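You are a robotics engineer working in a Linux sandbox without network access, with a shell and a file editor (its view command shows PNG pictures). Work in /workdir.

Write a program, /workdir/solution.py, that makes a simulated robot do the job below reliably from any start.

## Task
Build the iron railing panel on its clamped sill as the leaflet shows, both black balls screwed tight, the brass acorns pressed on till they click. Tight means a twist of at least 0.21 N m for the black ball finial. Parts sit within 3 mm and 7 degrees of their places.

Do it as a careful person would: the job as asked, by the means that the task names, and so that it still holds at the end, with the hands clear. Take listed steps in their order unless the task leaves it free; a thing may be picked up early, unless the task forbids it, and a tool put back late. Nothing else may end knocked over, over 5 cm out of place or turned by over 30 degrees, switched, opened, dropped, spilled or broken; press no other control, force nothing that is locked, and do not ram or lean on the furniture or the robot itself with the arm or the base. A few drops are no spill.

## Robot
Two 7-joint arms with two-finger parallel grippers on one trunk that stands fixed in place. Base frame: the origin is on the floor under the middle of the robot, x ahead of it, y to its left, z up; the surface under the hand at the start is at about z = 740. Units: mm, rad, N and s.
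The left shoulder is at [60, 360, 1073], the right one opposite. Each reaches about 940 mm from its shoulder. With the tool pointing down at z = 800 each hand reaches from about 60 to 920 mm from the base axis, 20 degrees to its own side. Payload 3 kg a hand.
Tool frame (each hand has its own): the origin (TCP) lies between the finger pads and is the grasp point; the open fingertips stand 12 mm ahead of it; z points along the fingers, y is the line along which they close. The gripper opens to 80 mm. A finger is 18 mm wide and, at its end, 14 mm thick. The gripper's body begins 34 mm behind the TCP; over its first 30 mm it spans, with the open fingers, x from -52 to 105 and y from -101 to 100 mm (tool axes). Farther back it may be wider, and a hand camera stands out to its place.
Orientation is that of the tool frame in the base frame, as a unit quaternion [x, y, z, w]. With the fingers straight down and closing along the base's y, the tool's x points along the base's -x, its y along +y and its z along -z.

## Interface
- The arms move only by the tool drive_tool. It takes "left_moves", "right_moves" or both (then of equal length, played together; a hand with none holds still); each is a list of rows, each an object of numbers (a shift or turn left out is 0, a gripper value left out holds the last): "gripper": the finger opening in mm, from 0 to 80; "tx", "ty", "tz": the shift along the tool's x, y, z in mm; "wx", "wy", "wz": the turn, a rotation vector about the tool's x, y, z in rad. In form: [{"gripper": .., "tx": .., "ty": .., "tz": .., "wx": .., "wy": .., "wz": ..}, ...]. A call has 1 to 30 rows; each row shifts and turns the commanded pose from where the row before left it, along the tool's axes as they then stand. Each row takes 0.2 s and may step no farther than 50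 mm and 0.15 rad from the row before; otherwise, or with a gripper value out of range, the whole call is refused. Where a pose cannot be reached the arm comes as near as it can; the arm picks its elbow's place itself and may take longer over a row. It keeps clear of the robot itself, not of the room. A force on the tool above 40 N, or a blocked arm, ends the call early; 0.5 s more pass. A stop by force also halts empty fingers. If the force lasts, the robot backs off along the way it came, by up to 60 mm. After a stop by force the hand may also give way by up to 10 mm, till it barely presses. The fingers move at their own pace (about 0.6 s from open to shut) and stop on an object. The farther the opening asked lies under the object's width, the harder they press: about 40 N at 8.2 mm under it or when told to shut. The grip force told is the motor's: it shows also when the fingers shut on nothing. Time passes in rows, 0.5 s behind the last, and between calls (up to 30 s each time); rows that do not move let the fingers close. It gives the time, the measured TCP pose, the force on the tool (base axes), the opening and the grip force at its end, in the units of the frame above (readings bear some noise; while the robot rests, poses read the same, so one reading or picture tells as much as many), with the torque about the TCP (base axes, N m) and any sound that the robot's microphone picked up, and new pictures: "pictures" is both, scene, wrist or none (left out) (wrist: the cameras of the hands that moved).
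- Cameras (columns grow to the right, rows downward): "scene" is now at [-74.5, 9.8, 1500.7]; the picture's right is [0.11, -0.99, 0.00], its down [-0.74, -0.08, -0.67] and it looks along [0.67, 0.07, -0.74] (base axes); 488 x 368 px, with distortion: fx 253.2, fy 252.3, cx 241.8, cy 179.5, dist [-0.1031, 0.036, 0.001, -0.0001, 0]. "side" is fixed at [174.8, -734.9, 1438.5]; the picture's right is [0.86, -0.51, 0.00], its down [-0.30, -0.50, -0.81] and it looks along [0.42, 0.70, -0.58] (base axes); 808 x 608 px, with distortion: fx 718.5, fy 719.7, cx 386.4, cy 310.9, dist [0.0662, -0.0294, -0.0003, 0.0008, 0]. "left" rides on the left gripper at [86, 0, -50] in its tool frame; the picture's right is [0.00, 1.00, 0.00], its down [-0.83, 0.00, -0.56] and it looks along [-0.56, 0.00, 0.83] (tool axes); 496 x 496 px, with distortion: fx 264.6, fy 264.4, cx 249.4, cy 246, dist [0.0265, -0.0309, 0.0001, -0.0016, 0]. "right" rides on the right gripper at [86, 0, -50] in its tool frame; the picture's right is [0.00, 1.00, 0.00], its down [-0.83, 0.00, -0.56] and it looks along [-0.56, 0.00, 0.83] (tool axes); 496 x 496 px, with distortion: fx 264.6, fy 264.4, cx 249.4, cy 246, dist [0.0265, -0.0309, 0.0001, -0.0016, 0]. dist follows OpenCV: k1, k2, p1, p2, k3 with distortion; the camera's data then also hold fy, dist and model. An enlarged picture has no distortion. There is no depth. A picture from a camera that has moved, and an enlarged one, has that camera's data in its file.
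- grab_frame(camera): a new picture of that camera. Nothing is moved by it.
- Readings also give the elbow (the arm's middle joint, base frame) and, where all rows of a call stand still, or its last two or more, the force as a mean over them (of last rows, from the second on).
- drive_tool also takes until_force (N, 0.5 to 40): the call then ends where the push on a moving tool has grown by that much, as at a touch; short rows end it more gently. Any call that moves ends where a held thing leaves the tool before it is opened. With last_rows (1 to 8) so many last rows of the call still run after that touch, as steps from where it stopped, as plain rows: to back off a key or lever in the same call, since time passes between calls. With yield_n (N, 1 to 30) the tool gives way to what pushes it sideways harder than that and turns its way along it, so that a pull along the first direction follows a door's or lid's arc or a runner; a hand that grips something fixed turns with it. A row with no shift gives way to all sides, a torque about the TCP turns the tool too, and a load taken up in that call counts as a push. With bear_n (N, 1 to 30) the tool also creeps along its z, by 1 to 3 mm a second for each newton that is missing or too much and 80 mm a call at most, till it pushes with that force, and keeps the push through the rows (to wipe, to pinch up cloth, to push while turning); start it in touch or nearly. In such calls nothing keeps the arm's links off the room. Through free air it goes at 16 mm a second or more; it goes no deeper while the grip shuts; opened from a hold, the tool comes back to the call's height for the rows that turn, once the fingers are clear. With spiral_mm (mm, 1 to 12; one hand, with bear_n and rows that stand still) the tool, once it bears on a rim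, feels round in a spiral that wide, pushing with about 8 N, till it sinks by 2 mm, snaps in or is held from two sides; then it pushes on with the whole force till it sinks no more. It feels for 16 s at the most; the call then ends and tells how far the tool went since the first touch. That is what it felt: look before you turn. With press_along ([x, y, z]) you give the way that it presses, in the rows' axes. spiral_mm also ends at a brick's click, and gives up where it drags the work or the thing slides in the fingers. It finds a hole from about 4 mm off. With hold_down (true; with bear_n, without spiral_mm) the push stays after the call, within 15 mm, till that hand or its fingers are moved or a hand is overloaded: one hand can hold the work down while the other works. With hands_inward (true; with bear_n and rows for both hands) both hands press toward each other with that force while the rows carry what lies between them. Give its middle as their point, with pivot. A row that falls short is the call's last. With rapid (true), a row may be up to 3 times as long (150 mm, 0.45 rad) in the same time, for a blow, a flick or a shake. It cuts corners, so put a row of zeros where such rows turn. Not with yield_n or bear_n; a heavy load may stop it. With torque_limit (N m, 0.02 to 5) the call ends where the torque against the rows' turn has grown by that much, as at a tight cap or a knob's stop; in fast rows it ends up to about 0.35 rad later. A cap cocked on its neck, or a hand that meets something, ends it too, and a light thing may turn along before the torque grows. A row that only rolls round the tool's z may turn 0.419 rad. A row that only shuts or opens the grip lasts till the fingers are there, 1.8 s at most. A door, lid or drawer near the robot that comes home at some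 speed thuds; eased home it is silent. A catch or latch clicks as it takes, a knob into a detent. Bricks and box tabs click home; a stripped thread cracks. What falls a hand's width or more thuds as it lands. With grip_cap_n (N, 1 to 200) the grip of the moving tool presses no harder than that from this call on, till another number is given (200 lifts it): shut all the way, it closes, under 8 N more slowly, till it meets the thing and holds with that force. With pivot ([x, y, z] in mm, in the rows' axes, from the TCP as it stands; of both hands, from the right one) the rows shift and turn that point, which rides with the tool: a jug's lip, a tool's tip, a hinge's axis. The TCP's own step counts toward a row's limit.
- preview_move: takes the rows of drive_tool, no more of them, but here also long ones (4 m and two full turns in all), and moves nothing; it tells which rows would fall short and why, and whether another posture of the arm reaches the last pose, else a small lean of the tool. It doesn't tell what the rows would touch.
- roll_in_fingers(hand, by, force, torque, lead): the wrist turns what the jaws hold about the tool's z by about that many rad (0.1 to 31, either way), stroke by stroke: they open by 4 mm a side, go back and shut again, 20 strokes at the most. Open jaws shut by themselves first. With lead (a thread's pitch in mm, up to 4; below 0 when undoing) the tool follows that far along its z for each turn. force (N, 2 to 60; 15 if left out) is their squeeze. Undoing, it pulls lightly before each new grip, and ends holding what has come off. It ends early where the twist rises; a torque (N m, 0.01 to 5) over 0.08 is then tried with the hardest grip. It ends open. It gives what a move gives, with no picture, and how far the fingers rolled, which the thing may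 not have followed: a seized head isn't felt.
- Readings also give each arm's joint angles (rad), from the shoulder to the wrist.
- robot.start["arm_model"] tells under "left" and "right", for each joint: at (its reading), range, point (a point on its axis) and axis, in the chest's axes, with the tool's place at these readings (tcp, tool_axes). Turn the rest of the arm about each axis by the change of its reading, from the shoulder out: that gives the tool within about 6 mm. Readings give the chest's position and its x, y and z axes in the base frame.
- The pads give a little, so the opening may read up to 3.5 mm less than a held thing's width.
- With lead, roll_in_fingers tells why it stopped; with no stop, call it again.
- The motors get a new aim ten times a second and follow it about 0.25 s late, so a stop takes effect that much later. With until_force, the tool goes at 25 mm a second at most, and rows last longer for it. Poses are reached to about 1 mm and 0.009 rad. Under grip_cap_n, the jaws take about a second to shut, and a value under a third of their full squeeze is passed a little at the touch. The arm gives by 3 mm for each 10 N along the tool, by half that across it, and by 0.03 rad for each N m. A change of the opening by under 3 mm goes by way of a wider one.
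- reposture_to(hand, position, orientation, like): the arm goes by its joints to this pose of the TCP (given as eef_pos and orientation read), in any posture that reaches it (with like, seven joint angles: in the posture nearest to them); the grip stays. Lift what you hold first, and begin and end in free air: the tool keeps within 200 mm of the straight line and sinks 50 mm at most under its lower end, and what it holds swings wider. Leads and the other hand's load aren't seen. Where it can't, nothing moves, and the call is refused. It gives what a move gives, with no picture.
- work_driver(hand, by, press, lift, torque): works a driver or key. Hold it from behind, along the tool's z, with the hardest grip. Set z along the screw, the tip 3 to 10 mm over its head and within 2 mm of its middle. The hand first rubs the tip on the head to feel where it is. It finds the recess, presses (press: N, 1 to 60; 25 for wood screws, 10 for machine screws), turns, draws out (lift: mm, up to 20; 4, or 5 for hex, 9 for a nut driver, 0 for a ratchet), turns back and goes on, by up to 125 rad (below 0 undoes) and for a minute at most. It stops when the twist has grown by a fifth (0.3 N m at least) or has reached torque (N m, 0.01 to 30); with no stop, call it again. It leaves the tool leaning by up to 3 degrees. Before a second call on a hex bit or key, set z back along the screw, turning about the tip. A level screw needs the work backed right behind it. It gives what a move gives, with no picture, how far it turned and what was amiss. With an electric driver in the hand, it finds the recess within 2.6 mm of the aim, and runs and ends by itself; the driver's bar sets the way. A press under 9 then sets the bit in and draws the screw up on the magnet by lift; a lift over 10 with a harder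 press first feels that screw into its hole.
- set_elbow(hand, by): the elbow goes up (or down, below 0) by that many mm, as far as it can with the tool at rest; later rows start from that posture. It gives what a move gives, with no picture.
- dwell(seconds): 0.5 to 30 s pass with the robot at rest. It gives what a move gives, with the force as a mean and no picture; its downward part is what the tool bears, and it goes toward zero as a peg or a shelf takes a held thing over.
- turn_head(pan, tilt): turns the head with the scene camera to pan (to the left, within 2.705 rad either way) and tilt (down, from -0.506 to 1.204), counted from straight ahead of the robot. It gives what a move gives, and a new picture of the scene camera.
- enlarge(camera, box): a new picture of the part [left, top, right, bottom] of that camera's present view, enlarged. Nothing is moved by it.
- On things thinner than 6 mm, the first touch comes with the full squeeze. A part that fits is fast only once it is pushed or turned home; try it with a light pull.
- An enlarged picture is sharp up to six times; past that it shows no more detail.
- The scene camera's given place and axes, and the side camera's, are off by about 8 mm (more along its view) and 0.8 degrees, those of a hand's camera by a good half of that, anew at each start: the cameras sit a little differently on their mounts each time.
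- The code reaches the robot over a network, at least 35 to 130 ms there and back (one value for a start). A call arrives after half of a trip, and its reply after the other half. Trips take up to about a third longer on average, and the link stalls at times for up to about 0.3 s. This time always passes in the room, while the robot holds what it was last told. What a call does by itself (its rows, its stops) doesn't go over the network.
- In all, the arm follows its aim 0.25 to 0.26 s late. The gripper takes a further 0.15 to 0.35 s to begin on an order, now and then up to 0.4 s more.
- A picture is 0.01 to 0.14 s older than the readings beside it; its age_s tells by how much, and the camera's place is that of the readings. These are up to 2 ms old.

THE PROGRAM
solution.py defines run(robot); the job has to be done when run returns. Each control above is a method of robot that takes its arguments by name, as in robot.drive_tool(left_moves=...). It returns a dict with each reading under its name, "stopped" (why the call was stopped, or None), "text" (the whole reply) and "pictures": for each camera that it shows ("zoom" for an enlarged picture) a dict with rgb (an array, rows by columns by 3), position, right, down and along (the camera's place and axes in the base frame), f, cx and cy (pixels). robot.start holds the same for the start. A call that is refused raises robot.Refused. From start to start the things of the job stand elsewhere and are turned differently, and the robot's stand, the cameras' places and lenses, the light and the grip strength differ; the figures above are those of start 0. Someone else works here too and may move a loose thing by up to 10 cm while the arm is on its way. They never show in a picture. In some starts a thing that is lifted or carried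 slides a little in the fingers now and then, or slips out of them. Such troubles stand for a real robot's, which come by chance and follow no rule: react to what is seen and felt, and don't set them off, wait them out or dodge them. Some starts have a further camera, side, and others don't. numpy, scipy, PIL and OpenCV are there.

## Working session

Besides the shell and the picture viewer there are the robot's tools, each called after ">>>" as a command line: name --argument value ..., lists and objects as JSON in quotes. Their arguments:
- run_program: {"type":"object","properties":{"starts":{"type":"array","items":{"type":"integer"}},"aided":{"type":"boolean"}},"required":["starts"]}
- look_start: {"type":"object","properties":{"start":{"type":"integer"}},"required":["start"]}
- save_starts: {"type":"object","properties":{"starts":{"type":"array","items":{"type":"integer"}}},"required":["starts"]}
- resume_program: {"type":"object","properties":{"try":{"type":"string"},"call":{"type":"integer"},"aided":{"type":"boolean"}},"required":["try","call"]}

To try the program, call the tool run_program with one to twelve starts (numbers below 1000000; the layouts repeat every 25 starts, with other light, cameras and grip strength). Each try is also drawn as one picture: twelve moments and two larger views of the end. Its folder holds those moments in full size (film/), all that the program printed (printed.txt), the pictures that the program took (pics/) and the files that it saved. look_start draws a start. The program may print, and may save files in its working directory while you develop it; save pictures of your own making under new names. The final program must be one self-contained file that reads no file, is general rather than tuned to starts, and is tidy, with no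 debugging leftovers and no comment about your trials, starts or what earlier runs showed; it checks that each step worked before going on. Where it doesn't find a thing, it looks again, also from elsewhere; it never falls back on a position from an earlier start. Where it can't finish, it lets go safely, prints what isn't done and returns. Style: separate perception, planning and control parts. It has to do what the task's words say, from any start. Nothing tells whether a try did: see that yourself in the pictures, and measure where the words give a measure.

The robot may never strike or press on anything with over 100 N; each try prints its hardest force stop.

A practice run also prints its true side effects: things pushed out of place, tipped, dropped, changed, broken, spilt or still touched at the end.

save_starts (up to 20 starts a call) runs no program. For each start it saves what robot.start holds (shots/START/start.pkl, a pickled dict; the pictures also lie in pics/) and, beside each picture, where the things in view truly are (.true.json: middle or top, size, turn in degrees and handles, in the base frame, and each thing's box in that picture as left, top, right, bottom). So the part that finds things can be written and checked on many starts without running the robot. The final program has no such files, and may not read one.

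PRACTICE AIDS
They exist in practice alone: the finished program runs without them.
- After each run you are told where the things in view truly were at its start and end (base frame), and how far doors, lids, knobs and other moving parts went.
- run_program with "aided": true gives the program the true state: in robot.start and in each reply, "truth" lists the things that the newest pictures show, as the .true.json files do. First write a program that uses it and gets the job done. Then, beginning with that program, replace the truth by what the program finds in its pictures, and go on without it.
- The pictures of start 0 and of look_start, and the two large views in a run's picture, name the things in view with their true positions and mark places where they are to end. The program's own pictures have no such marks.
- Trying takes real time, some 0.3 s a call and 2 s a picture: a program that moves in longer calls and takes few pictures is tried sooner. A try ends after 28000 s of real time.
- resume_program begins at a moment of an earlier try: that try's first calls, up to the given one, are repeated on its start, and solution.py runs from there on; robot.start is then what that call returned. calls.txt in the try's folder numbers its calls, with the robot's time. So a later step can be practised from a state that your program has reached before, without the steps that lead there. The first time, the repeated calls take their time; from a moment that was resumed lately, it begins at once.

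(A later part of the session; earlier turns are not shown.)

```bash
cd /workdir; cat src/00_head.py src/10_geometry.py src/20_drawings.py
```

```text
"""Builds the iron railing panel on its clamped sill.

The file has five parts: geometry, the kit's drawings, perception, planning and
control, followed by the job itself. Units are mm, rad and N.
"""

import itertools
from dataclasses import dataclass, field

import cv2
import numpy as np
from scipy.optimize import least_squares
from scipy.spatial.transform import Rotation
# ======================================================================
# Geometry
# ======================================================================

EX, EY, EZ = np.eye(3)


def unit(v):
    v = np.asarray(v, float)
    return v / max(np.linalg.norm(v), 1e-9)


def rotation(vector):
    return Rotation.from_rotvec(np.array(vector, float)).as_matrix()


def turn_vector(matrix):
    return Rotation.from_matrix(np.array(matrix)).as_rotvec()


def pose(position=(0, 0, 0), axes=None):
    """A rigid pose as a 4 x 4 matrix."""
    out = np.eye(4)
    out[:3, 3] = position
    if axes is not None:
        out[:3, :3] = axes
    return out


def turned(vector):
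    return pose(axes=rotation(vector))


def axes_from(z, y):
    """Right-handed axes with this z, and y as near to the given one as can be."""
    z = unit(z)
    x = unit(np.cross(y, z))
    return np.column_stack([x, np.cross(z, x), z])


def inverse(frame):
    return pose(-frame[:3, :3].T @ frame[:3, 3], frame[:3, :3].T)


def apply(frame, points):
    return np.asarray(points, float) @ frame[:3, :3].T + frame[:3, 3]


def shifted(frame, shift):
    """The pose moved along the base axes."""
    return pose(frame[:3, 3] + shift, frame[:3, :3])


def turned_about(frame, point, vector):
    """The pose turned about a point by a rotation vector in the base axes."""
    turn = rotation(vector)
    return pose(point - turn @ point, turn) @ frame


def nudged(frame, step):
    """The pose after a small step (shift, turn) along its own axes."""
    return frame @ pose(step[:3], rotation(step[3:]))


def between(a, b, share):
    turn = turn_vector(a[:3, :3].T @ b[:3, :3])
    return pose(a[:3, 3] + share * (b[:3, 3] - a[:3, 3]), a[:3, :3] @ rotation(share * turn))


def apart(a, b):
    """Distance (mm) and angle (rad) between two poses."""
    return (float(np.linalg.norm(a[:3, 3] - b[:3, 3])),
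            float(np.linalg.norm(turn_vector(a[:3, :3].T @ b[:3, :3]))))


def angle_between(a, b):
    return float(np.arccos(np.clip(unit(a) @ unit(b), -1, 1)))


def heading_of(frame):
    return float(np.arctan2(frame[1, 0], frame[0, 0]))


def tool_down(heading):
    """Axes of a tool that points down; at heading 0 its camera looks ahead."""
    return rotation(EZ * heading) @ np.diag([-1.0, 1.0, -1.0])


class Boxes:
    """A set of rounded boxes: centres, axes, half sizes and rounding radii."""

    def __init__(self, centre, axes, half, radius):
        self.centre, self.axes, self.half, self.radius = centre, axes, half, radius

    @classmethod
    def spanning(cls, spans):
        """From rows (x0, x1, y0, y1, z0, z1) or the same with a radius."""
        rows = np.array([tuple(s) + (0.0,) * (7 - len(s)) for s in spans], float).reshape(-1, 7)
        low, high = rows[:, 0:6:2], rows[:, 1:6:2]
        return cls((low + high) / 2, np.tile(np.eye(3), (len(rows), 1, 1)), np.abs(high - low) / 2, rows[:, 6])

    @classmethod
    def capsule(cls, a, b, radius):
        a, b = np.asarray(a, float), np.asarray(b, float)
        along = unit(b - a)
        axes = axes_from(along, np.eye(3)[np.argmin(np.abs(along))])
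        half = np.array([[0, 0, np.linalg.norm(b - a) / 2]])
        return cls(((a + b) / 2)[None], axes[None], half, np.array([float(radius)]))

    @classmethod
    def joined(cls, sets):
        sets = list(sets) or [cls.spanning([])]
        return cls(*(np.concatenate([getattr(s, key) for s in sets]) for key in ("centre", "axes", "half", "radius")))

    def __len__(self):
        return len(self.radius)

    def placed(self, frames):
        """The set under one pose, or under each of many in turn."""
        frames = np.asarray(frames).reshape(-1, 4, 4)
        turn = frames[:, :3, :3]
        centre = np.einsum("nij,kj->nki", turn, self.centre) + frames[:, None, :3, 3]
        return Boxes(centre.reshape(-1, 3), (turn[:, None] @ self.axes[None]).reshape(-1, 3, 3),
                     np.tile(self.half, (len(frames), 1)), np.tile(self.radius, len(frames)))

    def grown(self, margin):
        return Boxes(self.centre, self.axes, self.half, self.radius + margin)

    def corners(self):
        signs = np.array(list(itertools.product((-1, 1), repeat=3)))
        local = signs[None] * (self.half + self.radius[:, None])[:, None]
        return self.centre[:, None] + np.einsum("nij,nkj->nki", self.axes, local)

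    def gaps(self, other, most=80.0):
        """For each box a lower bound of its distance to the other set, told up to `most`."""
        out = np.full(len(self), most)
        if not len(self) or not len(other):
            return out
        local = np.einsum("nmi,mij->nmj", self.centre[:, None] - other.centre[None], other.axes)
        outside = local - np.clip(local, -other.half, other.half)
        reach = np.linalg.norm(self.half, axis=1) + self.radius
        i, j = np.nonzero(np.linalg.norm(outside, axis=2) - reach[:, None] - other.radius < most)
        if not len(i):
            return out
        mine, theirs = self.axes[i].transpose(0, 2, 1), other.axes[j].transpose(0, 2, 1)
        offset = self.centre[i] - other.centre[j]
        line = offset
        for _ in range(2):
            near = np.einsum("pk,pki->pi", np.clip(np.einsum("pi,pki->pk", line, theirs),
                                                   -other.half[j], other.half[j]), theirs)
            line = offset + np.einsum("pk,pki->pi", np.clip(np.einsum("pi,pki->pk", near - offset, mine),
                                                            -self.half[i], self.half[i]), mine)
        crossed = np.cross(mine[:, :, None], theirs[:, None]).reshape(-1, 9, 3)
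        ways = np.concatenate([mine, theirs, crossed, (line - near)[:, None]], axis=1)
        length = np.linalg.norm(ways, axis=2)
        ways = ways / np.maximum(length, 1e-9)[..., None]
        gap = (np.abs(ways @ offset[..., None]) - np.abs(ways @ self.axes[i]) @ self.half[i][..., None]
               - np.abs(ways @ other.axes[j]) @ other.half[j][..., None])[..., 0]
        gap = np.where(length > 1e-3, gap, -np.inf).max(axis=1) - self.radius[i] - other.radius[j]
        np.minimum.at(out, i, gap)
        return out
# ======================================================================
# The kit's drawings
# ======================================================================

SILL_HEIGHT = 28.0
HOLE_PITCH = 37.5
TENON = 21.5
SHOULDER = 134.0
RAIL_THICKNESS = 8.0
THREAD_PITCH = 1.25


@dataclass
class Shape:
    """A rigid thing, as convex pieces for the pictures and as boxes for the planner.

    `rests` are the ways it can lie, the usual one first, as poses over the spot of the table
    under its middle. It looks the same after a turn by `period` about its own z."""
    name: str
    colour: str
    pieces: list
    boxes: Boxes
    middle: np.ndarray
    period: float
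    rough: list = field(default_factory=list)
    rests: list = field(default_factory=list)

    def __post_init__(self):
        self.middle = np.array(self.middle, float)
        self.points = np.vstack(self.pieces + self.rough)
        self.reach = float(np.linalg.norm(self.points - self.middle, axis=1).max())

    def lying(self, turn, raised=0.0):
        """Its pose when turned that way, with the lowest point on the table or raised over it."""
        axes = rotation(turn) if np.ndim(turn) == 1 else turn
        middle = axes @ self.middle
        return pose([-middle[0], -middle[1], raised - (self.points @ axes.T)[:, 2].min()], axes)


def loft(*rings):
    """A convex piece through rings of (outline, height)."""
    return np.vstack([np.c_[outline, np.full(len(outline), z)] for outline, z in rings])


def oblong(x, y=None):
    return np.array([(-1, -1), (1, -1), (1, 1), (-1, 1)]) * (x / 2, (x if y is None else y) / 2)


def polygon(radius, corners=16):
    angles = (np.arange(corners) + 0.5) * 2 * np.pi / corners
    return radius * np.c_[np.cos(angles), np.sin(angles)]


def slab(x, y, low, high, at=(0, 0)):
    return loft((oblong(x, y) + at, low), (oblong(x, y) + at, high))


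def tenon():
    return loft((oblong(5.5), -TENON), (oblong(9.8), 2.5 - TENON), (oblong(9.8), 0))


def draw_scroll():
    strap = np.array([(1.7, 8.5), (2.9, 15), (5.0, 20), (8.1, 25), (12, 30), (16, 35), (19.6, 40), (22.4, 45),
                      (24.1, 50), (24.5, 54.5), (23.9, 59), (21.5, 64), (17.8, 67.5), (12.8, 68.9), (8.3, 67.6),
                      (5.1, 64), (4.1, 59), (5.1, 54.5), (7.5, 51.7), (10.5, 50.9), (13.1, 52.5)])
    way = np.gradient(strap, axis=0)
    across = way[:, ::-1] * (1, -1) / np.linalg.norm(way, axis=1, keepdims=True) * 1.6
    pieces = [tenon(), slab(16, 16, 0, 9)]
    for side, k in itertools.product((-1, 1), range(len(strap) - 1)):
        quad = np.vstack([strap[k:k + 2] + across[k:k + 2], strap[k:k + 2] - across[k:k + 2]]) * (side, 1)
        pieces.append(np.vstack([np.c_[np.full(4, x), quad] for x in (-6, 6)]))
    boxes = Boxes.spanning([(-5, 5, -5, 5, -TENON, 0), (-8, 8, -8, 8, 0, 9), (-6, 6, -9, 9, 9, 24),
                            (-6, 6, -18, 18, 24, 36), (-6, 6, -26, 26, 36, 70.5)])
    shape = Shape("scroll", "iron", pieces, boxes, (0, 0, 24.5), np.pi)
    flat = rotation(EY * np.pi / 2)
    leans = [(0, 0), (0.42, 0), (-0.42, 0), (0, 0.45), (0, -0.45), (-0.15, 0.9), (-0.15, -0.9), (-0.25, 1.4), (-0.25, -1.4)]
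    shape.rests = [shape.lying(rotation(EY * pitch) @ rotation(EX * roll) @ flat) for pitch, roll in leans]
    return shape


def draw_bar():
    pin = loft((polygon(3.9, 10), SHOULDER), (polygon(3.9, 10), SHOULDER + 18), (polygon(1.6, 10), SHOULDER + 22))
    pieces = [tenon(), slab(13.8, 13.8, 0, 28), slab(13.8, 13.8, 114, SHOULDER), pin]
    twist = loft((polygon(8.2, 10), 28), (polygon(8.2, 10), 114))
    boxes = Boxes.spanning([(-5, 5, -5, 5, -TENON, 0), (-8, 8, -8, 8, 0, SHOULDER),
                            (-4, 4, -4, 4, SHOULDER, SHOULDER + 22)])
    shape = Shape("bar", "iron", pieces, boxes, (0, 0, 67), np.pi / 2, rough=[twist])
    shape.rests = [shape.lying(EY * np.pi / 2)]
    return shape


def draw_post():
    stud = loft((polygon(3.9, 10), SHOULDER), (polygon(3.9, 10), SHOULDER + 20))
    boxes = Boxes.spanning([(-5, 5, -5, 5, -TENON, 0), (-8, 8, -8, 8, 0, SHOULDER),
                            (-4, 4, -4, 4, SHOULDER, SHOULDER + 20)])
    shape = Shape("post", "iron", [tenon(), slab(15.9, 15.9, 0, SHOULDER)], boxes, (0, 0, 66), np.pi / 2,
                  rough=[stud])
    shape.rests = [shape.lying(EY * np.pi / 2)]
    return shape


def draw_rail():
    half = RAIL_THICKNESS / 2
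    hole = polygon(5.1, 12)
    cell = hole / np.abs(hole).max(axis=1, keepdims=True) * 12.5
    pieces = [slab(25, 5.5, -half, half, (0, side * 165.25)) for side in (-1, 1)]
    pieces += [slab(25, 50, -half, half, (0, 75 * k + 37.5)) for k in range(-2, 2)]
    for k, n in itertools.product(range(-2, 3), range(12)):
        wedge = np.vstack([hole[[n - 1, n]], cell[[n - 1, n]]]) + (0, 75 * k)
        pieces.append(loft((wedge, -half), (wedge, half)))
    shape = Shape("rail", "iron", pieces, Boxes.spanning([(-12.5, 12.5, -168, 168, -half, half)]), (0, 0, 0), np.pi)
    shape.rests = [shape.lying(EY * roll) for roll in (0, 0.3, -0.3, 0.6, -0.6)]
    return shape


def draw_ball():
    head = loft((polygon(9.5, 8), 12.3), (polygon(14.7, 8), 17.5), (polygon(14.7, 8), 30), (polygon(8, 8), 37.7))
    stem = loft((polygon(11), 0), (polygon(11), 12))
    boxes = Boxes.spanning([(-4, 4, -4, 4, 6, 12, 6), (-6, 6, -6, 6, 20, 30, 8)])
    shape = Shape("ball", "iron", [stem, head], boxes, (0, 0, 19), np.pi / 4)
    shape.rests = [shape.lying(EY * pitch) for pitch in (0, 1.45, 2.3, np.pi)]
    return shape


def draw_acorn():
    rings = ((8.5, 0), (8.5, 17)), ((13.3, 16.3), (14.4, 22.6), (12.6, 24)), ((2.2, 38), (2.4, 42.5))
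    dome = (12.6, 24), (12.2, 28), (10.4, 32.7), (7.2, 36.8), (3, 39.3)
    pieces = [loft(*((polygon(r), z) for r, z in ring)) for ring in (*rings, dome)]
    boxes = Boxes.spanning([(-3, 3, -3, 3, 5.5, 12, 5.5), (-5, 5, -5, 5, 22, 33, 9.5)])
    shape = Shape("acorn", "brass", pieces, boxes, (0, 0, 21.3), 0.0)
    shape.rests = [shape.lying(EY * pitch) for pitch in (0, 1.3, 1.9)]
    return shape


def draw_fixture(name, colour, period, *slabs):
    """A fixed thing of slabs (x size, y size, bottom, top[, centre]) over its foot on the table."""
    pieces = [slab(*s) for s in slabs]
    boxes = Boxes.spanning([np.column_stack([p.min(axis=0), p.max(axis=0)]).ravel() for p in pieces])
    shape = Shape(name, colour, pieces, boxes, (0, 0, max(s[3] for s in slabs) / 2), period)
    shape.rests = [np.eye(4)]
    return shape


def draw_leaflet():
    slope = np.arctan2(134, 265)
    lean = pose((-96.5, 0, 0), rotation(EY * slope))
    sheet = apply(lean, slab(2, 420, 0, 297))
    boxes = Boxes.joined([Boxes.spanning([(-2, 60, -211, 211, 0, 297)]).placed(lean),
                          Boxes.spanning([(-96, 97, -211, 211, 0, 20), (0, 97, -211, 211, 0, 200)])])
    shape = Shape("leaflet", "paper", [sheet], boxes, (-30, 0, 132), 2 * np.pi)
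    shape.rests = [np.eye(4)]
    return shape


SCROLL, BAR, POST, RAIL, BALL, ACORN = draw_scroll(), draw_bar(), draw_post(), draw_rail(), draw_ball(), draw_acorn()
KIT = (RAIL, BALL, BALL, ACORN, ACORN, ACORN, SCROLL, SCROLL, SCROLL, SCROLL)
LEAFLET = draw_leaflet()
RACK = draw_fixture("rack", "walnut", np.pi, (140, 160, 0, 28), (140, 184, 0, 4))
BLOCK = draw_fixture("block", "walnut", np.pi, (122, 130, 0, 28), (122, 154, 0, 4))
BATTEN = draw_fixture("batten", "walnut", np.pi, (58, 16, 0, 12))
SILL = draw_fixture("sill", "iron", np.pi, (70, 418, 0, 6), (26, 340, 0, SILL_HEIGHT),
                    *((24, 38, 0, 35, (0, y)) for y in (-182, 182)),
                    *((14, 14, 0, 41, (0, y)) for y in (-186, 186)),
                    *((12, 12, 0, 12, (x, y)) for x in (-25, 25) for y in (-198, 198)))
SILL_PLATE = SILL.pieces.pop(0)
BLOCK_SOCKETS = [(x, y, 28) for x in (-40, 40) for y in (-45, 45)]
RACK_SOCKETS = [(BAR, (50, y, 28)) for y in (-60, 0, 60)] + [(POST, (-50, y, 28)) for y in (-30, 30)]

# The bench in the sill's frame: its top, and the fences behind it and on its left.
BENCH_TOP = (-238, 460, -598, 598)
FENCES = [(540, 900, -2000, 2000, -740, 1500), (-2000, 900, 688, 1000, -740, 1500)]
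# The robot's own plate and the head's pole, in the base frame.
ROBOT_PLATE = (-200, 175, -520, 520, 700, 740)
HEAD_POLE = (-160, -60, -45, 45, 740, 1560)


@dataclass(eq=False)
class Thing:
    """A thing on the bench and the views that show it there; it is fixed, loose, held, fitted or missing."""
    shape: Shape
    frame: np.ndarray
    state: str = "loose"
    views: list = field(default_factory=list)

    @property
    def middle(self):
        return apply(self.frame, self.shape.middle)

    @property
    def points(self):
        return apply(self.frame, self.shape.points)

    def boxes(self):
        return self.shape.boxes.placed(self.frame)
```

```bash
cd /workdir; cat src/30_views.py src/33_calibration.py
```

```text
# ======================================================================
# Perception: pictures and outlines
# ======================================================================

CAMERA_TILT = np.arctan2(0.5623, 0.8269)
CAMERA_MOUNT = pose((86, 0, -50), axes_from((-np.sin(CAMERA_TILT), 0, np.cos(CAMERA_TILT)),
                                            (-np.cos(CAMERA_TILT), 0, -np.sin(CAMERA_TILT))))


def colour_tone(image, colour):
    """Below 0 where a picture, scaled so that the table is white, shows this colour."""
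    r, g, b = np.moveaxis(image, -1, 0)
    if colour == "iron":
        return np.maximum((r - 0.55 * np.minimum(b, 0.9) - 0.2) / 0.1, (g - 1.35 * r - 0.07) / 0.05)
    if colour == "brass":
        return (b - 0.62 * g + 0.04) / 0.12
    if colour == "walnut":
        return np.maximum(g - 0.68, 2 * (b - 0.97 * r)) / 0.12
    return np.maximum(1.17 * r - b, 0.6 - r) / 0.12


class View:
    """A picture with its camera. `image` is scaled so that the bare table is (1, 1, 1);
    `robot` holds the robot's boxes at that moment: all of them, and the dark ones."""

    def __init__(self, image, frame, lens, distortion=(0, 0, 0, 0, 0), valid=None, robot=None):
        self.image, self.frame, self.robot = image, frame, robot
        self.lens = np.array(lens, float)
        self.distortion = np.array(distortion, float)
        self.height, self.width = image.shape[:2]
        self.valid = np.ones((self.height, self.width), bool) if valid is None else valid
        self._tones = {}

    @property
    def eye(self):
        return self.frame[:3, 3]

    def tone(self, colour):
        if colour not in self._tones:
            self._tones[colour] = colour_tone(self.image, colour).astype(np.float32)
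        return self._tones[colour]

    def depth(self, points):
        return (np.asarray(points) - self.eye) @ self.frame[:3, 2]

    def scale(self, point):
        """Pixels per mm at that point."""
        return self.lens[0] / max(self.depth(point), 1.0)

    def project(self, points):
        local = (np.asarray(points, float) - self.eye) @ self.frame[:3, :3]
        flat = local[..., :2] / np.maximum(local[..., 2:], 1.0)
        if self.distortion.any():
            k1, k2, p1, p2, _ = self.distortion
            x, y = flat[..., 0], flat[..., 1]
            square = np.minimum(x * x + y * y, 2.0)
            gain = 1 + k1 * square + k2 * square ** 2
            flat = np.stack([x * gain + 2 * p1 * x * y + p2 * (square + 2 * x * x),
                             y * gain + p1 * (square + 2 * y * y) + 2 * p2 * x * y], axis=-1)
        return flat * self.lens[:2] + self.lens[2:]

    def shows(self, points, border=0):
        pixels = self.project(points)
        inside = (pixels >= border) & (pixels <= (self.width - 1 - border, self.height - 1 - border))
        return inside.all(axis=-1) & (self.depth(points) > 10)

    def rays(self, pixels):
        fx, fy, cx, cy = self.lens
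        flat = cv2.undistortPoints(np.array(pixels, float).reshape(-1, 1, 2),
                                   np.array([[fx, 0, cx], [0, fy, cy], [0, 0, 1]]), self.distortion).reshape(-1, 2)
        rays = np.c_[flat, np.ones(len(flat))] @ self.frame[:3, :3].T
        return rays / np.linalg.norm(rays, axis=1, keepdims=True)

    def flattened(self, centre, half, pixel):
        """The level plane through `centre` as a camera at the same place would see it looking
        straight down: columns run along x, rows against y, `pixel` mm apart."""
        columns, rows = (int(round(h / pixel)) for h in np.broadcast_to(half, 2))
        x, y = np.meshgrid(np.arange(-columns, columns + 1) * pixel, np.arange(rows, -rows - 1, -1) * pixel)
        points = np.stack([x, y, np.zeros_like(x)], axis=-1) + centre
        pixels = self.project(points).astype(np.float32)
        spread = 0.4 * pixel * self.scale(centre)
        image = cv2.GaussianBlur(self.image, (0, 0), spread) if 0.6 < spread < 6 else self.image
        image = cv2.remap(image, pixels[..., 0], pixels[..., 1], cv2.INTER_LINEAR)
        focal = (self.eye[2] - centre[2]) / pixel
        offset = (self.eye - centre) / pixel
        return View(image, pose(self.eye, np.diag([1.0, -1.0, -1.0])),
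                    (focal, focal, columns + offset[0], rows - offset[1]), valid=self.shows(points, 1),
                    robot=self.robot)

    def paint(self, canvas, pieces, frame, value=255, zoom=1):
        """Fills the outlines of convex pieces; returns each one's corners in order round it."""
        points = apply(frame, np.vstack(pieces))
        ahead = self.depth(points) > 5
        pixels = np.clip((self.project(points) + 0.5) * zoom - 0.5, -30000, 30000).astype(np.float32)
        rings, first = [], 0
        for piece in pieces:
            mine = slice(first, first + len(piece))
            first += len(piece)
            order = cv2.convexHull(pixels[mine], returnPoints=False)[:, 0] if ahead[mine].all() else []
            if len(order):
                cv2.fillConvexPoly(canvas, np.round(pixels[mine][order] * 16).astype(np.int32), value, cv2.LINE_8, 4)
            rings.append(piece[order])
        return rings

    def silhouette(self, shape, frame):
        """The share of each pixel that the shape covers."""
        canvas = np.zeros((self.height * 3, self.width * 3), np.uint8)
        self.paint(canvas, shape.pieces + shape.rough, frame, zoom=3)
        return cv2.resize(canvas, (self.width, self.height), interpolation=cv2.INTER_AREA).astype(np.float32) / 255

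    def distances(self, boxes, stride=4):
        """For each pixel the distance to the nearest box, from rays `stride` pixels apart."""
        columns, rows = -(-self.width // stride), -(-self.height // stride)
        grid = np.stack(np.meshgrid(np.arange(columns), np.arange(rows)), axis=-1) * stride + (stride - 1) / 2
        nearest = ray_hits(self.eye, self.rays(grid), boxes).reshape(rows, columns).astype(np.float32)
        nearest = cv2.erode(nearest, cv2.getStructuringElement(cv2.MORPH_CROSS, (3, 3)))
        return np.repeat(np.repeat(nearest, stride, axis=0), stride, axis=1)[:self.height, :self.width]


def ray_hits(eye, rays, boxes):
    """How far each ray goes before it enters a box."""
    nearest = np.full(len(rays), 1e6)
    size, offset = boxes.half + boxes.radius[:, None], boxes.centre - eye
    bound, distance = (size ** 2).sum(axis=1), (offset ** 2).sum(axis=1)
    ray, box = np.nonzero((distance - np.maximum(rays @ offset.T, 0) ** 2 < bound))
    start = -np.einsum("mi,mij->mj", offset, boxes.axes)[box]
    way = np.einsum("pi,pij->pj", rays[ray], boxes.axes[box])
    way[np.abs(way) < 1e-9] = 1e-9
    one, two = (-size[box] - start) / way, (size[box] - start) / way
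    enter, leave = np.minimum(one, two).max(axis=1), np.maximum(one, two).min(axis=1)
    hit = (enter < leave) & (enter > 0)
    np.minimum.at(nearest, ray[hit], enter[hit])
    return nearest


@dataclass
class Sight:
    """A view, the pixels in it that can tell something about the thing looked for, and the
    boxes that this thing may stand in or behind."""
    view: View
    open: np.ndarray
    screens: Boxes

    def evidence(self, colour):
        return np.clip(-self.view.tone(colour), -1, 1) * self.open

    def outline(self, shape, frame):
        points, normals = outline(self.view, shape, frame)
        way = apply(frame, points) - self.view.eye
        length = np.linalg.norm(way, axis=1)
        bare = ray_hits(self.view.eye, way / length[:, None], self.screens) > length - 1.0
        return points[bare], normals[bare]


def sample(image, pixels):
    pixels = np.asarray(pixels, np.float32)
    rows = pixels.reshape(len(pixels), -1, 2)
    values = cv2.remap(image, rows[..., 0], rows[..., 1], cv2.INTER_LINEAR, borderMode=cv2.BORDER_CONSTANT)
    return values.reshape(pixels.shape[:-1])


def outline(view, shape, frame):
    """Points of the shape that lie on its outline in the view, and the outward normals there."""
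    canvas = np.zeros((view.height * 2, view.width * 2), np.uint8)
    rings = view.paint(canvas, shape.pieces + shape.rough, frame, zoom=2)[:len(shape.pieces)]
    rings = [ring for ring in rings if len(ring) > 2]
    if not rings:
        return np.zeros((0, 3)), np.zeros((0, 2))
    first, last = np.vstack(rings), np.vstack([np.roll(ring, -1, axis=0) for ring in rings])
    way = view.project(apply(frame, last)) - view.project(apply(frame, first))
    length = np.linalg.norm(way, axis=1)
    spacing = max(2.5, view.scale(apply(frame, shape.middle)) * shape.reach / 45)
    count = np.minimum(np.round(length / spacing + 0.15), 200).astype(int)
    edge = np.repeat(np.arange(len(first)), count)
    if not len(edge):
        return np.zeros((0, 3)), np.zeros((0, 2))
    share = (np.arange(len(edge)) - np.repeat(np.cumsum(count) - count, count) + 0.5) / count[edge]
    points = first[edge] + share[:, None] * (last - first)[edge]
    normals = (way[:, ::-1] * (1, -1) / np.maximum(length, 1e-9)[:, None])[edge]
    pixels = view.project(apply(frame, points))
    clear = np.ones(len(points), bool)
    for out in (1.3, 2.6):
        clear &= sample(canvas, (pixels + out * normals) * 2 + 0.5) < 100
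    return points[clear], normals[clear]


def find_edges(sight, colour, pixels, normals, reach):
    """For outline points: how far outward the colour's border lies, and which of them can be seen."""
    steps = np.arange(-reach - 3, reach + 4)
    line = pixels[:, None] + steps[None, :, None] * normals[:, None]
    aside = normals[:, None, ::-1] * (1, -1)
    tone = np.clip(sight.view.tone(colour), -1.6, 4.0)
    profile = sum(sample(tone, line + k * aside) for k in (-1, 0, 1)) / 3
    open_line = sample(sight.open.astype(np.uint8) * 255, line) > 250
    seen = open_line[:, reach + 1:reach + 6].all(axis=1)
    rise = (profile[:, 4:] - profile[:, :-4] + 1.5 * (profile[:, 3:-1] - profile[:, 1:-3])) / 2.5
    inner = rise[:, 1:-1]
    usable = open_line[:, 5:-1] & open_line[:, 3:-3] & (inner >= rise[:, 2:]) & (inner >= rise[:, :-2])
    usable &= np.minimum(profile[:, :-6], profile[:, 1:-5]) < 0.4
    weight = np.where(usable, np.sqrt(np.maximum(inner, 0)), 0) * np.exp(-0.5 * (steps[3:-3] / (reach + 1)) ** 2)
    best = weight.argmax(axis=1)
    index = np.arange(len(pixels))
    a, b, c = rise[index, best], rise[index, best + 1], rise[index, best + 2]
    offset = best - reach + np.clip(0.5 * (a - c) / np.minimum(a - 2 * b + c, -1e-6), -0.5, 0.5)
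    return np.where(seen & (b > 0.3) & (weight[index, best] > 0), offset, np.nan), seen


@dataclass
class Fit:
    """A pose, the share of the outline that could be seen, and how well that agrees, from 0 to 1."""
    frame: np.ndarray
    seen: float
    match: float

    def good(self, match, seen=0.1):
        return self.match >= match and self.seen >= seen


def fit_outline(shape, frame, sights, freedom, farthest):
    """Moves the shape till its outlines lie on the colour's borders in all sights.

    `freedom` is a 6 x n matrix of the steps (shift and turn of the shape's middle, base axes)
    by which the true pose may well differ from the given one. Borders are looked for up to
    `farthest` mm off at first."""
    centre = apply(frame, shape.middle)

    def posed(amounts):
        step = freedom @ amounts
        return shifted(turned_about(frame, centre, step[3:]), step[:3])

    amounts = np.zeros(freedom.shape[1])
    for reach in [1.2 * farthest, *np.geomspace(1.2 * farthest, 1.2, int(4 + np.log2(farthest))), 1.2]:
        here, found = posed(amounts), []
        for sight in sights:
            points, normals = sight.outline(shape, here)
            if not len(points):
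                continue
            scale = sight.view.scale(centre)
            pixels = sight.view.project(apply(here, points))
            offset, _ = find_edges(sight, shape.colour, pixels, normals, int(max(2, reach * scale)))
            ok = np.isfinite(offset)
            found.append((sight.view, points[ok], normals[ok], (pixels * normals).sum(axis=1)[ok] + offset[ok],
                          max(0.6, 0.3 * reach * scale)))

        def misses(values):
            moved = posed(values)
            return np.concatenate([np.zeros(0)] + [((view.project(apply(moved, points)) * normals).sum(axis=1) - aims)
                                                   / spread for view, points, normals, aims, spread in found])

        for _ in range(3):
            miss = misses(amounts)
            slope = np.column_stack([(misses(amounts + 1e-3 * e) - miss) / 1e-3 for e in np.eye(len(amounts))])
            weight = 0.3 / (1 + miss ** 2) ** 1.5
            amounts = amounts - np.linalg.solve(slope.T @ (weight[:, None] * slope) + np.eye(len(amounts)),
                                                slope.T @ (weight * miss) + amounts)
    return judge(shape, posed(amounts), sights)


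def judge(shape, frame, sights):
    total = seen_count = agree = 0
    for sight in sights:
        points, normals = sight.outline(shape, frame)
        if not len(points):
            continue
        slack = max(1.6, sight.view.scale(apply(frame, shape.middle)) * (0.7 + shape.reach / 300))
        offset, seen = find_edges(sight, shape.colour, sight.view.project(apply(frame, points)), normals,
                                  int(slack) + 1)
        total += len(points)
        seen_count += seen.sum()
        agree += np.nansum(1 / (1 + (offset / slack) ** 4))
    return Fit(frame, seen_count / max(total, 1), agree / max(seen_count, 1))


def freedom_of(shift, turn, axes=None):
    """Steps of so many mm along, and rad about, three axes."""
    axes = np.eye(3) if axes is None else axes
    steps = np.zeros((6, 6))
    steps[:3, :3] = axes * np.broadcast_to(shift, 3)
    steps[3:, 3:] = axes * np.broadcast_to(turn, 3)
    return steps


def match_templates(shape, poses, flats, pixel, half):
    """The best (score, pose) of these poses when shifted by up to `half` mm along flattened sights."""
    best = (-1.0, None)
    evidence = [np.where(flat.open, flat.evidence(shape.colour), -0.5).astype(np.float32) for flat in flats]
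    anchor = apply(poses[0], shape.middle)
    for frame in poses:
        score = 0
        for flat, signs in zip(flats, evidence):
            template, corner = template_of(flat.view, shape, frame, max(1.5, 2.0 / pixel))
            spot = flat.view.project(np.r_[anchor[:2], flat.view.eye[2] - flat.view.lens[0] * pixel])
            origin = tuple(int(v) for v in np.round(spot - corner))
            score = score + cv2.filter2D(signs, -1, template, anchor=origin, borderType=cv2.BORDER_REPLICATE)
        score /= 2 * len(flats)
        row, column = (size // 2 for size in score.shape)
        span = int(half / pixel)
        _, peak, _, at = cv2.minMaxLoc(score[row - span:row + span + 1, column - span:column + span + 1])
        if peak > best[0]:
            best = (peak, shifted(frame, np.r_[(np.array(at) - span) * (pixel, -pixel), 0]))
    return best


def template_of(view, shape, frame, rim):
    """The shape's silhouette with a negative rim round it, and the pixel of its top left corner."""
    points = apply(frame, shape.points)
    foot = np.r_[apply(frame, shape.middle)[:2], points[:, 2].min()]
    pixels = view.project(np.vstack([points, foot, foot + EZ * 30, foot - EZ * 30]))
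    corner = np.floor(pixels.min(axis=0) - 2 * rim - 2)
    width, height = (np.ceil(pixels.max(axis=0) + 2 * rim + 2) - corner).astype(int)
    small = View(np.zeros((height, width), np.uint8), view.frame, view.lens - np.r_[0, 0, corner])
    inside = small.silhouette(shape, frame)
    away = cv2.distanceTransform((inside < 0.4).astype(np.uint8), cv2.DIST_L2, 3)
    around = ((away > 1.2) & (away <= 1.2 + rim)).astype(np.float32)
    return inside / inside.sum() - around / around.sum(), corner
# ======================================================================
# Perception: the sill and the cameras' mounts
# ======================================================================

def picture_frame(picture):
    return pose(picture["position"], axes_from(picture["along"], picture["down"]))


def picture_view(picture, frame, white=(1, 1, 1), robot=None):
    lens = (picture["f"], picture.get("fy", picture["f"]), picture["cx"], picture["cy"])
    image = np.asarray(picture["rgb"], np.float32) / np.asarray(white, np.float32)
    return View(image, frame, lens, picture.get("dist", np.zeros(5)), robot=robot)


def table_colour(pixels):
    """The colour of the bare wood among these pixels, or None if it is not most of them."""
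    if len(pixels) < 150:
        return None
    r, g, b = pixels.T + 1
    wood = pixels[(g > 1.06 * b) & (g < 1.7 * b) & (r > 0.95 * g) & (r < 1.4 * g)]
    if len(wood) < 0.35 * len(pixels):
        return None
    return np.median(wood[wood[:, 1] >= np.percentile(wood[:, 1], 30)], axis=0)


def hole_centres(sill):
    return apply(sill, [(0, HOLE_PITCH * k, SILL_HEIGHT) for k in range(-4, 5)])


def find_sill(view, centre, half, headings, pixel):
    """(score, pose) of the sill near `centre`, by its red plate, dark bar, holes and clamps."""
    flat = view.flattened(centre + EZ * SILL_HEIGHT, half, pixel)
    image = np.where(flat.valid[..., None], np.minimum(flat.image, 1.15), 1).astype(np.float32)
    holes = [slab(11, 11, SILL_HEIGHT, SILL_HEIGHT, (0, HOLE_PITCH * k)) for k in range(-4, 5)]
    layers = (([SILL_PLATE], (0.8, 0.42, 0.45)), (SILL.pieces[:1], (0.36, 0.4, 0.52)),
              (holes, (0.1, 0.1, 0.12)), (SILL.pieces[1:], (0.8, 0.92, 1.15)))
    best = (-1.0, None)
    for heading in headings:
        frame = pose(centre, rotation(EZ * heading))
        pixels = flat.project(apply(frame, SILL.points))
        corner = np.floor(pixels.min(axis=0) - 10 / pixel)
        width, height = (np.ceil(pixels.max(axis=0) + 10 / pixel) - corner).astype(int)
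        if width >= flat.width or height >= flat.height:
            continue
        canvas = np.ones((height * 3, width * 3, 3), np.float32)
        small = View(canvas[::3, ::3], flat.frame, flat.lens - np.r_[0, 0, corner])
        for pieces, colour in layers:
            small.paint(canvas, pieces, frame, colour, zoom=3)
        template = cv2.resize(canvas, (width, height), interpolation=cv2.INTER_AREA)
        _, score, _, spot = cv2.minMaxLoc(cv2.matchTemplate(sill_features(image), sill_features(template),
                                                            cv2.TM_CCOEFF_NORMED))
        if score > best[0]:
            best = (score, shifted(frame, np.r_[(spot - corner) * (pixel, -pixel), 0]))
    return best


def sill_features(image):
    r, g, b = np.moveaxis(image, -1, 0)
    return np.dstack([g, 2.5 * (r - g), b - g]).astype(np.float32)


def spot_holes(view, sill, reach):
    """(index, pixel) of the sill's holes that show clearly within `reach` mm of where they should."""
    pixel, rim = 0.4, 22
    steps = np.abs(np.arange(-rim, rim + 1)) * pixel
    template = np.clip((np.maximum(steps[:, None], steps[None]) - 5.5) / 0.8, -0.5, 0.5).astype(np.float32)
    heading = np.degrees(np.arctan2(sill[1, 0], sill[0, 0]))
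    template = cv2.warpAffine(template, cv2.getRotationMatrix2D((rim, rim), heading, 1), template.shape,
                              borderMode=cv2.BORDER_REPLICATE)
    found = []
    for index, centre in enumerate(hole_centres(sill)):
        if not view.shows(centre, 10 * view.scale(centre)):
            continue
        flat = view.flattened(centre, reach + rim * pixel, pixel)
        score = cv2.matchTemplate(np.log(flat.image[..., 1] + flat.image[..., 2] + 0.1), template,
                                  cv2.TM_CCOEFF_NORMED)
        row, column = np.unravel_index(score.argmax(), score.shape)
        if score[row, column] < 0.72 or min(row, column) < 1 or max(row, column) > len(score) - 2:
            continue
        shift = [at + 0.5 * (a - c) / (a - 2 * b + c) - (len(score) - 1) / 2
                 for at, (a, b, c) in ((column, score[row, column - 1:column + 2]), (row, score[row - 1:row + 2, column]))]
        found.append((index, view.project(centre + np.r_[shift[0], -shift[1], 0] * pixel)))
    return found


def calibrate(shots, sill):
    """From (view, frame as given) of the sill by one hand: (the mount's correction, the sill's pose, error in mm)."""
    def unpack(values):
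        return pose(values[:3], rotation(values[3:6])), pose(sill[:3, 3] + values[6:9],
                                                             rotation(EZ * values[9]) @ sill[:3, :3])

    def aim_views(values):
        mount, frame = unpack(values)
        for view, given in shots:
            view.frame = given @ mount
        return frame

    spread = np.array([5, 5, 5, 0.008, 0.008, 0.008, 20, 20, 5, 0.05])
    values = np.zeros(10)
    for reach in (16, 4):
        frame = aim_views(values)
        spotted = [spot_holes(view, frame, reach) for view, _ in shots]
        if sum(len(holes) >= 3 for holes in spotted) < 3:
            return None

        def misses(trial):
            centres = hole_centres(aim_views(trial))
            return np.concatenate([(view.project(centres[index]) - pixel) / view.scale(centres[index]) / 0.15
                                   for (view, _), holes in zip(shots, spotted) for index, pixel in holes]
                                  + [trial / spread])

        values = least_squares(misses, values, x_scale=spread, loss="soft_l1").x
        result = least_squares(misses, values, x_scale=spread, loss="cauchy", f_scale=2.0)
        values = result.x
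    return (*unpack(values), 0.15 * float(np.percentile(np.abs(result.fun[:-10]), 75)))
```

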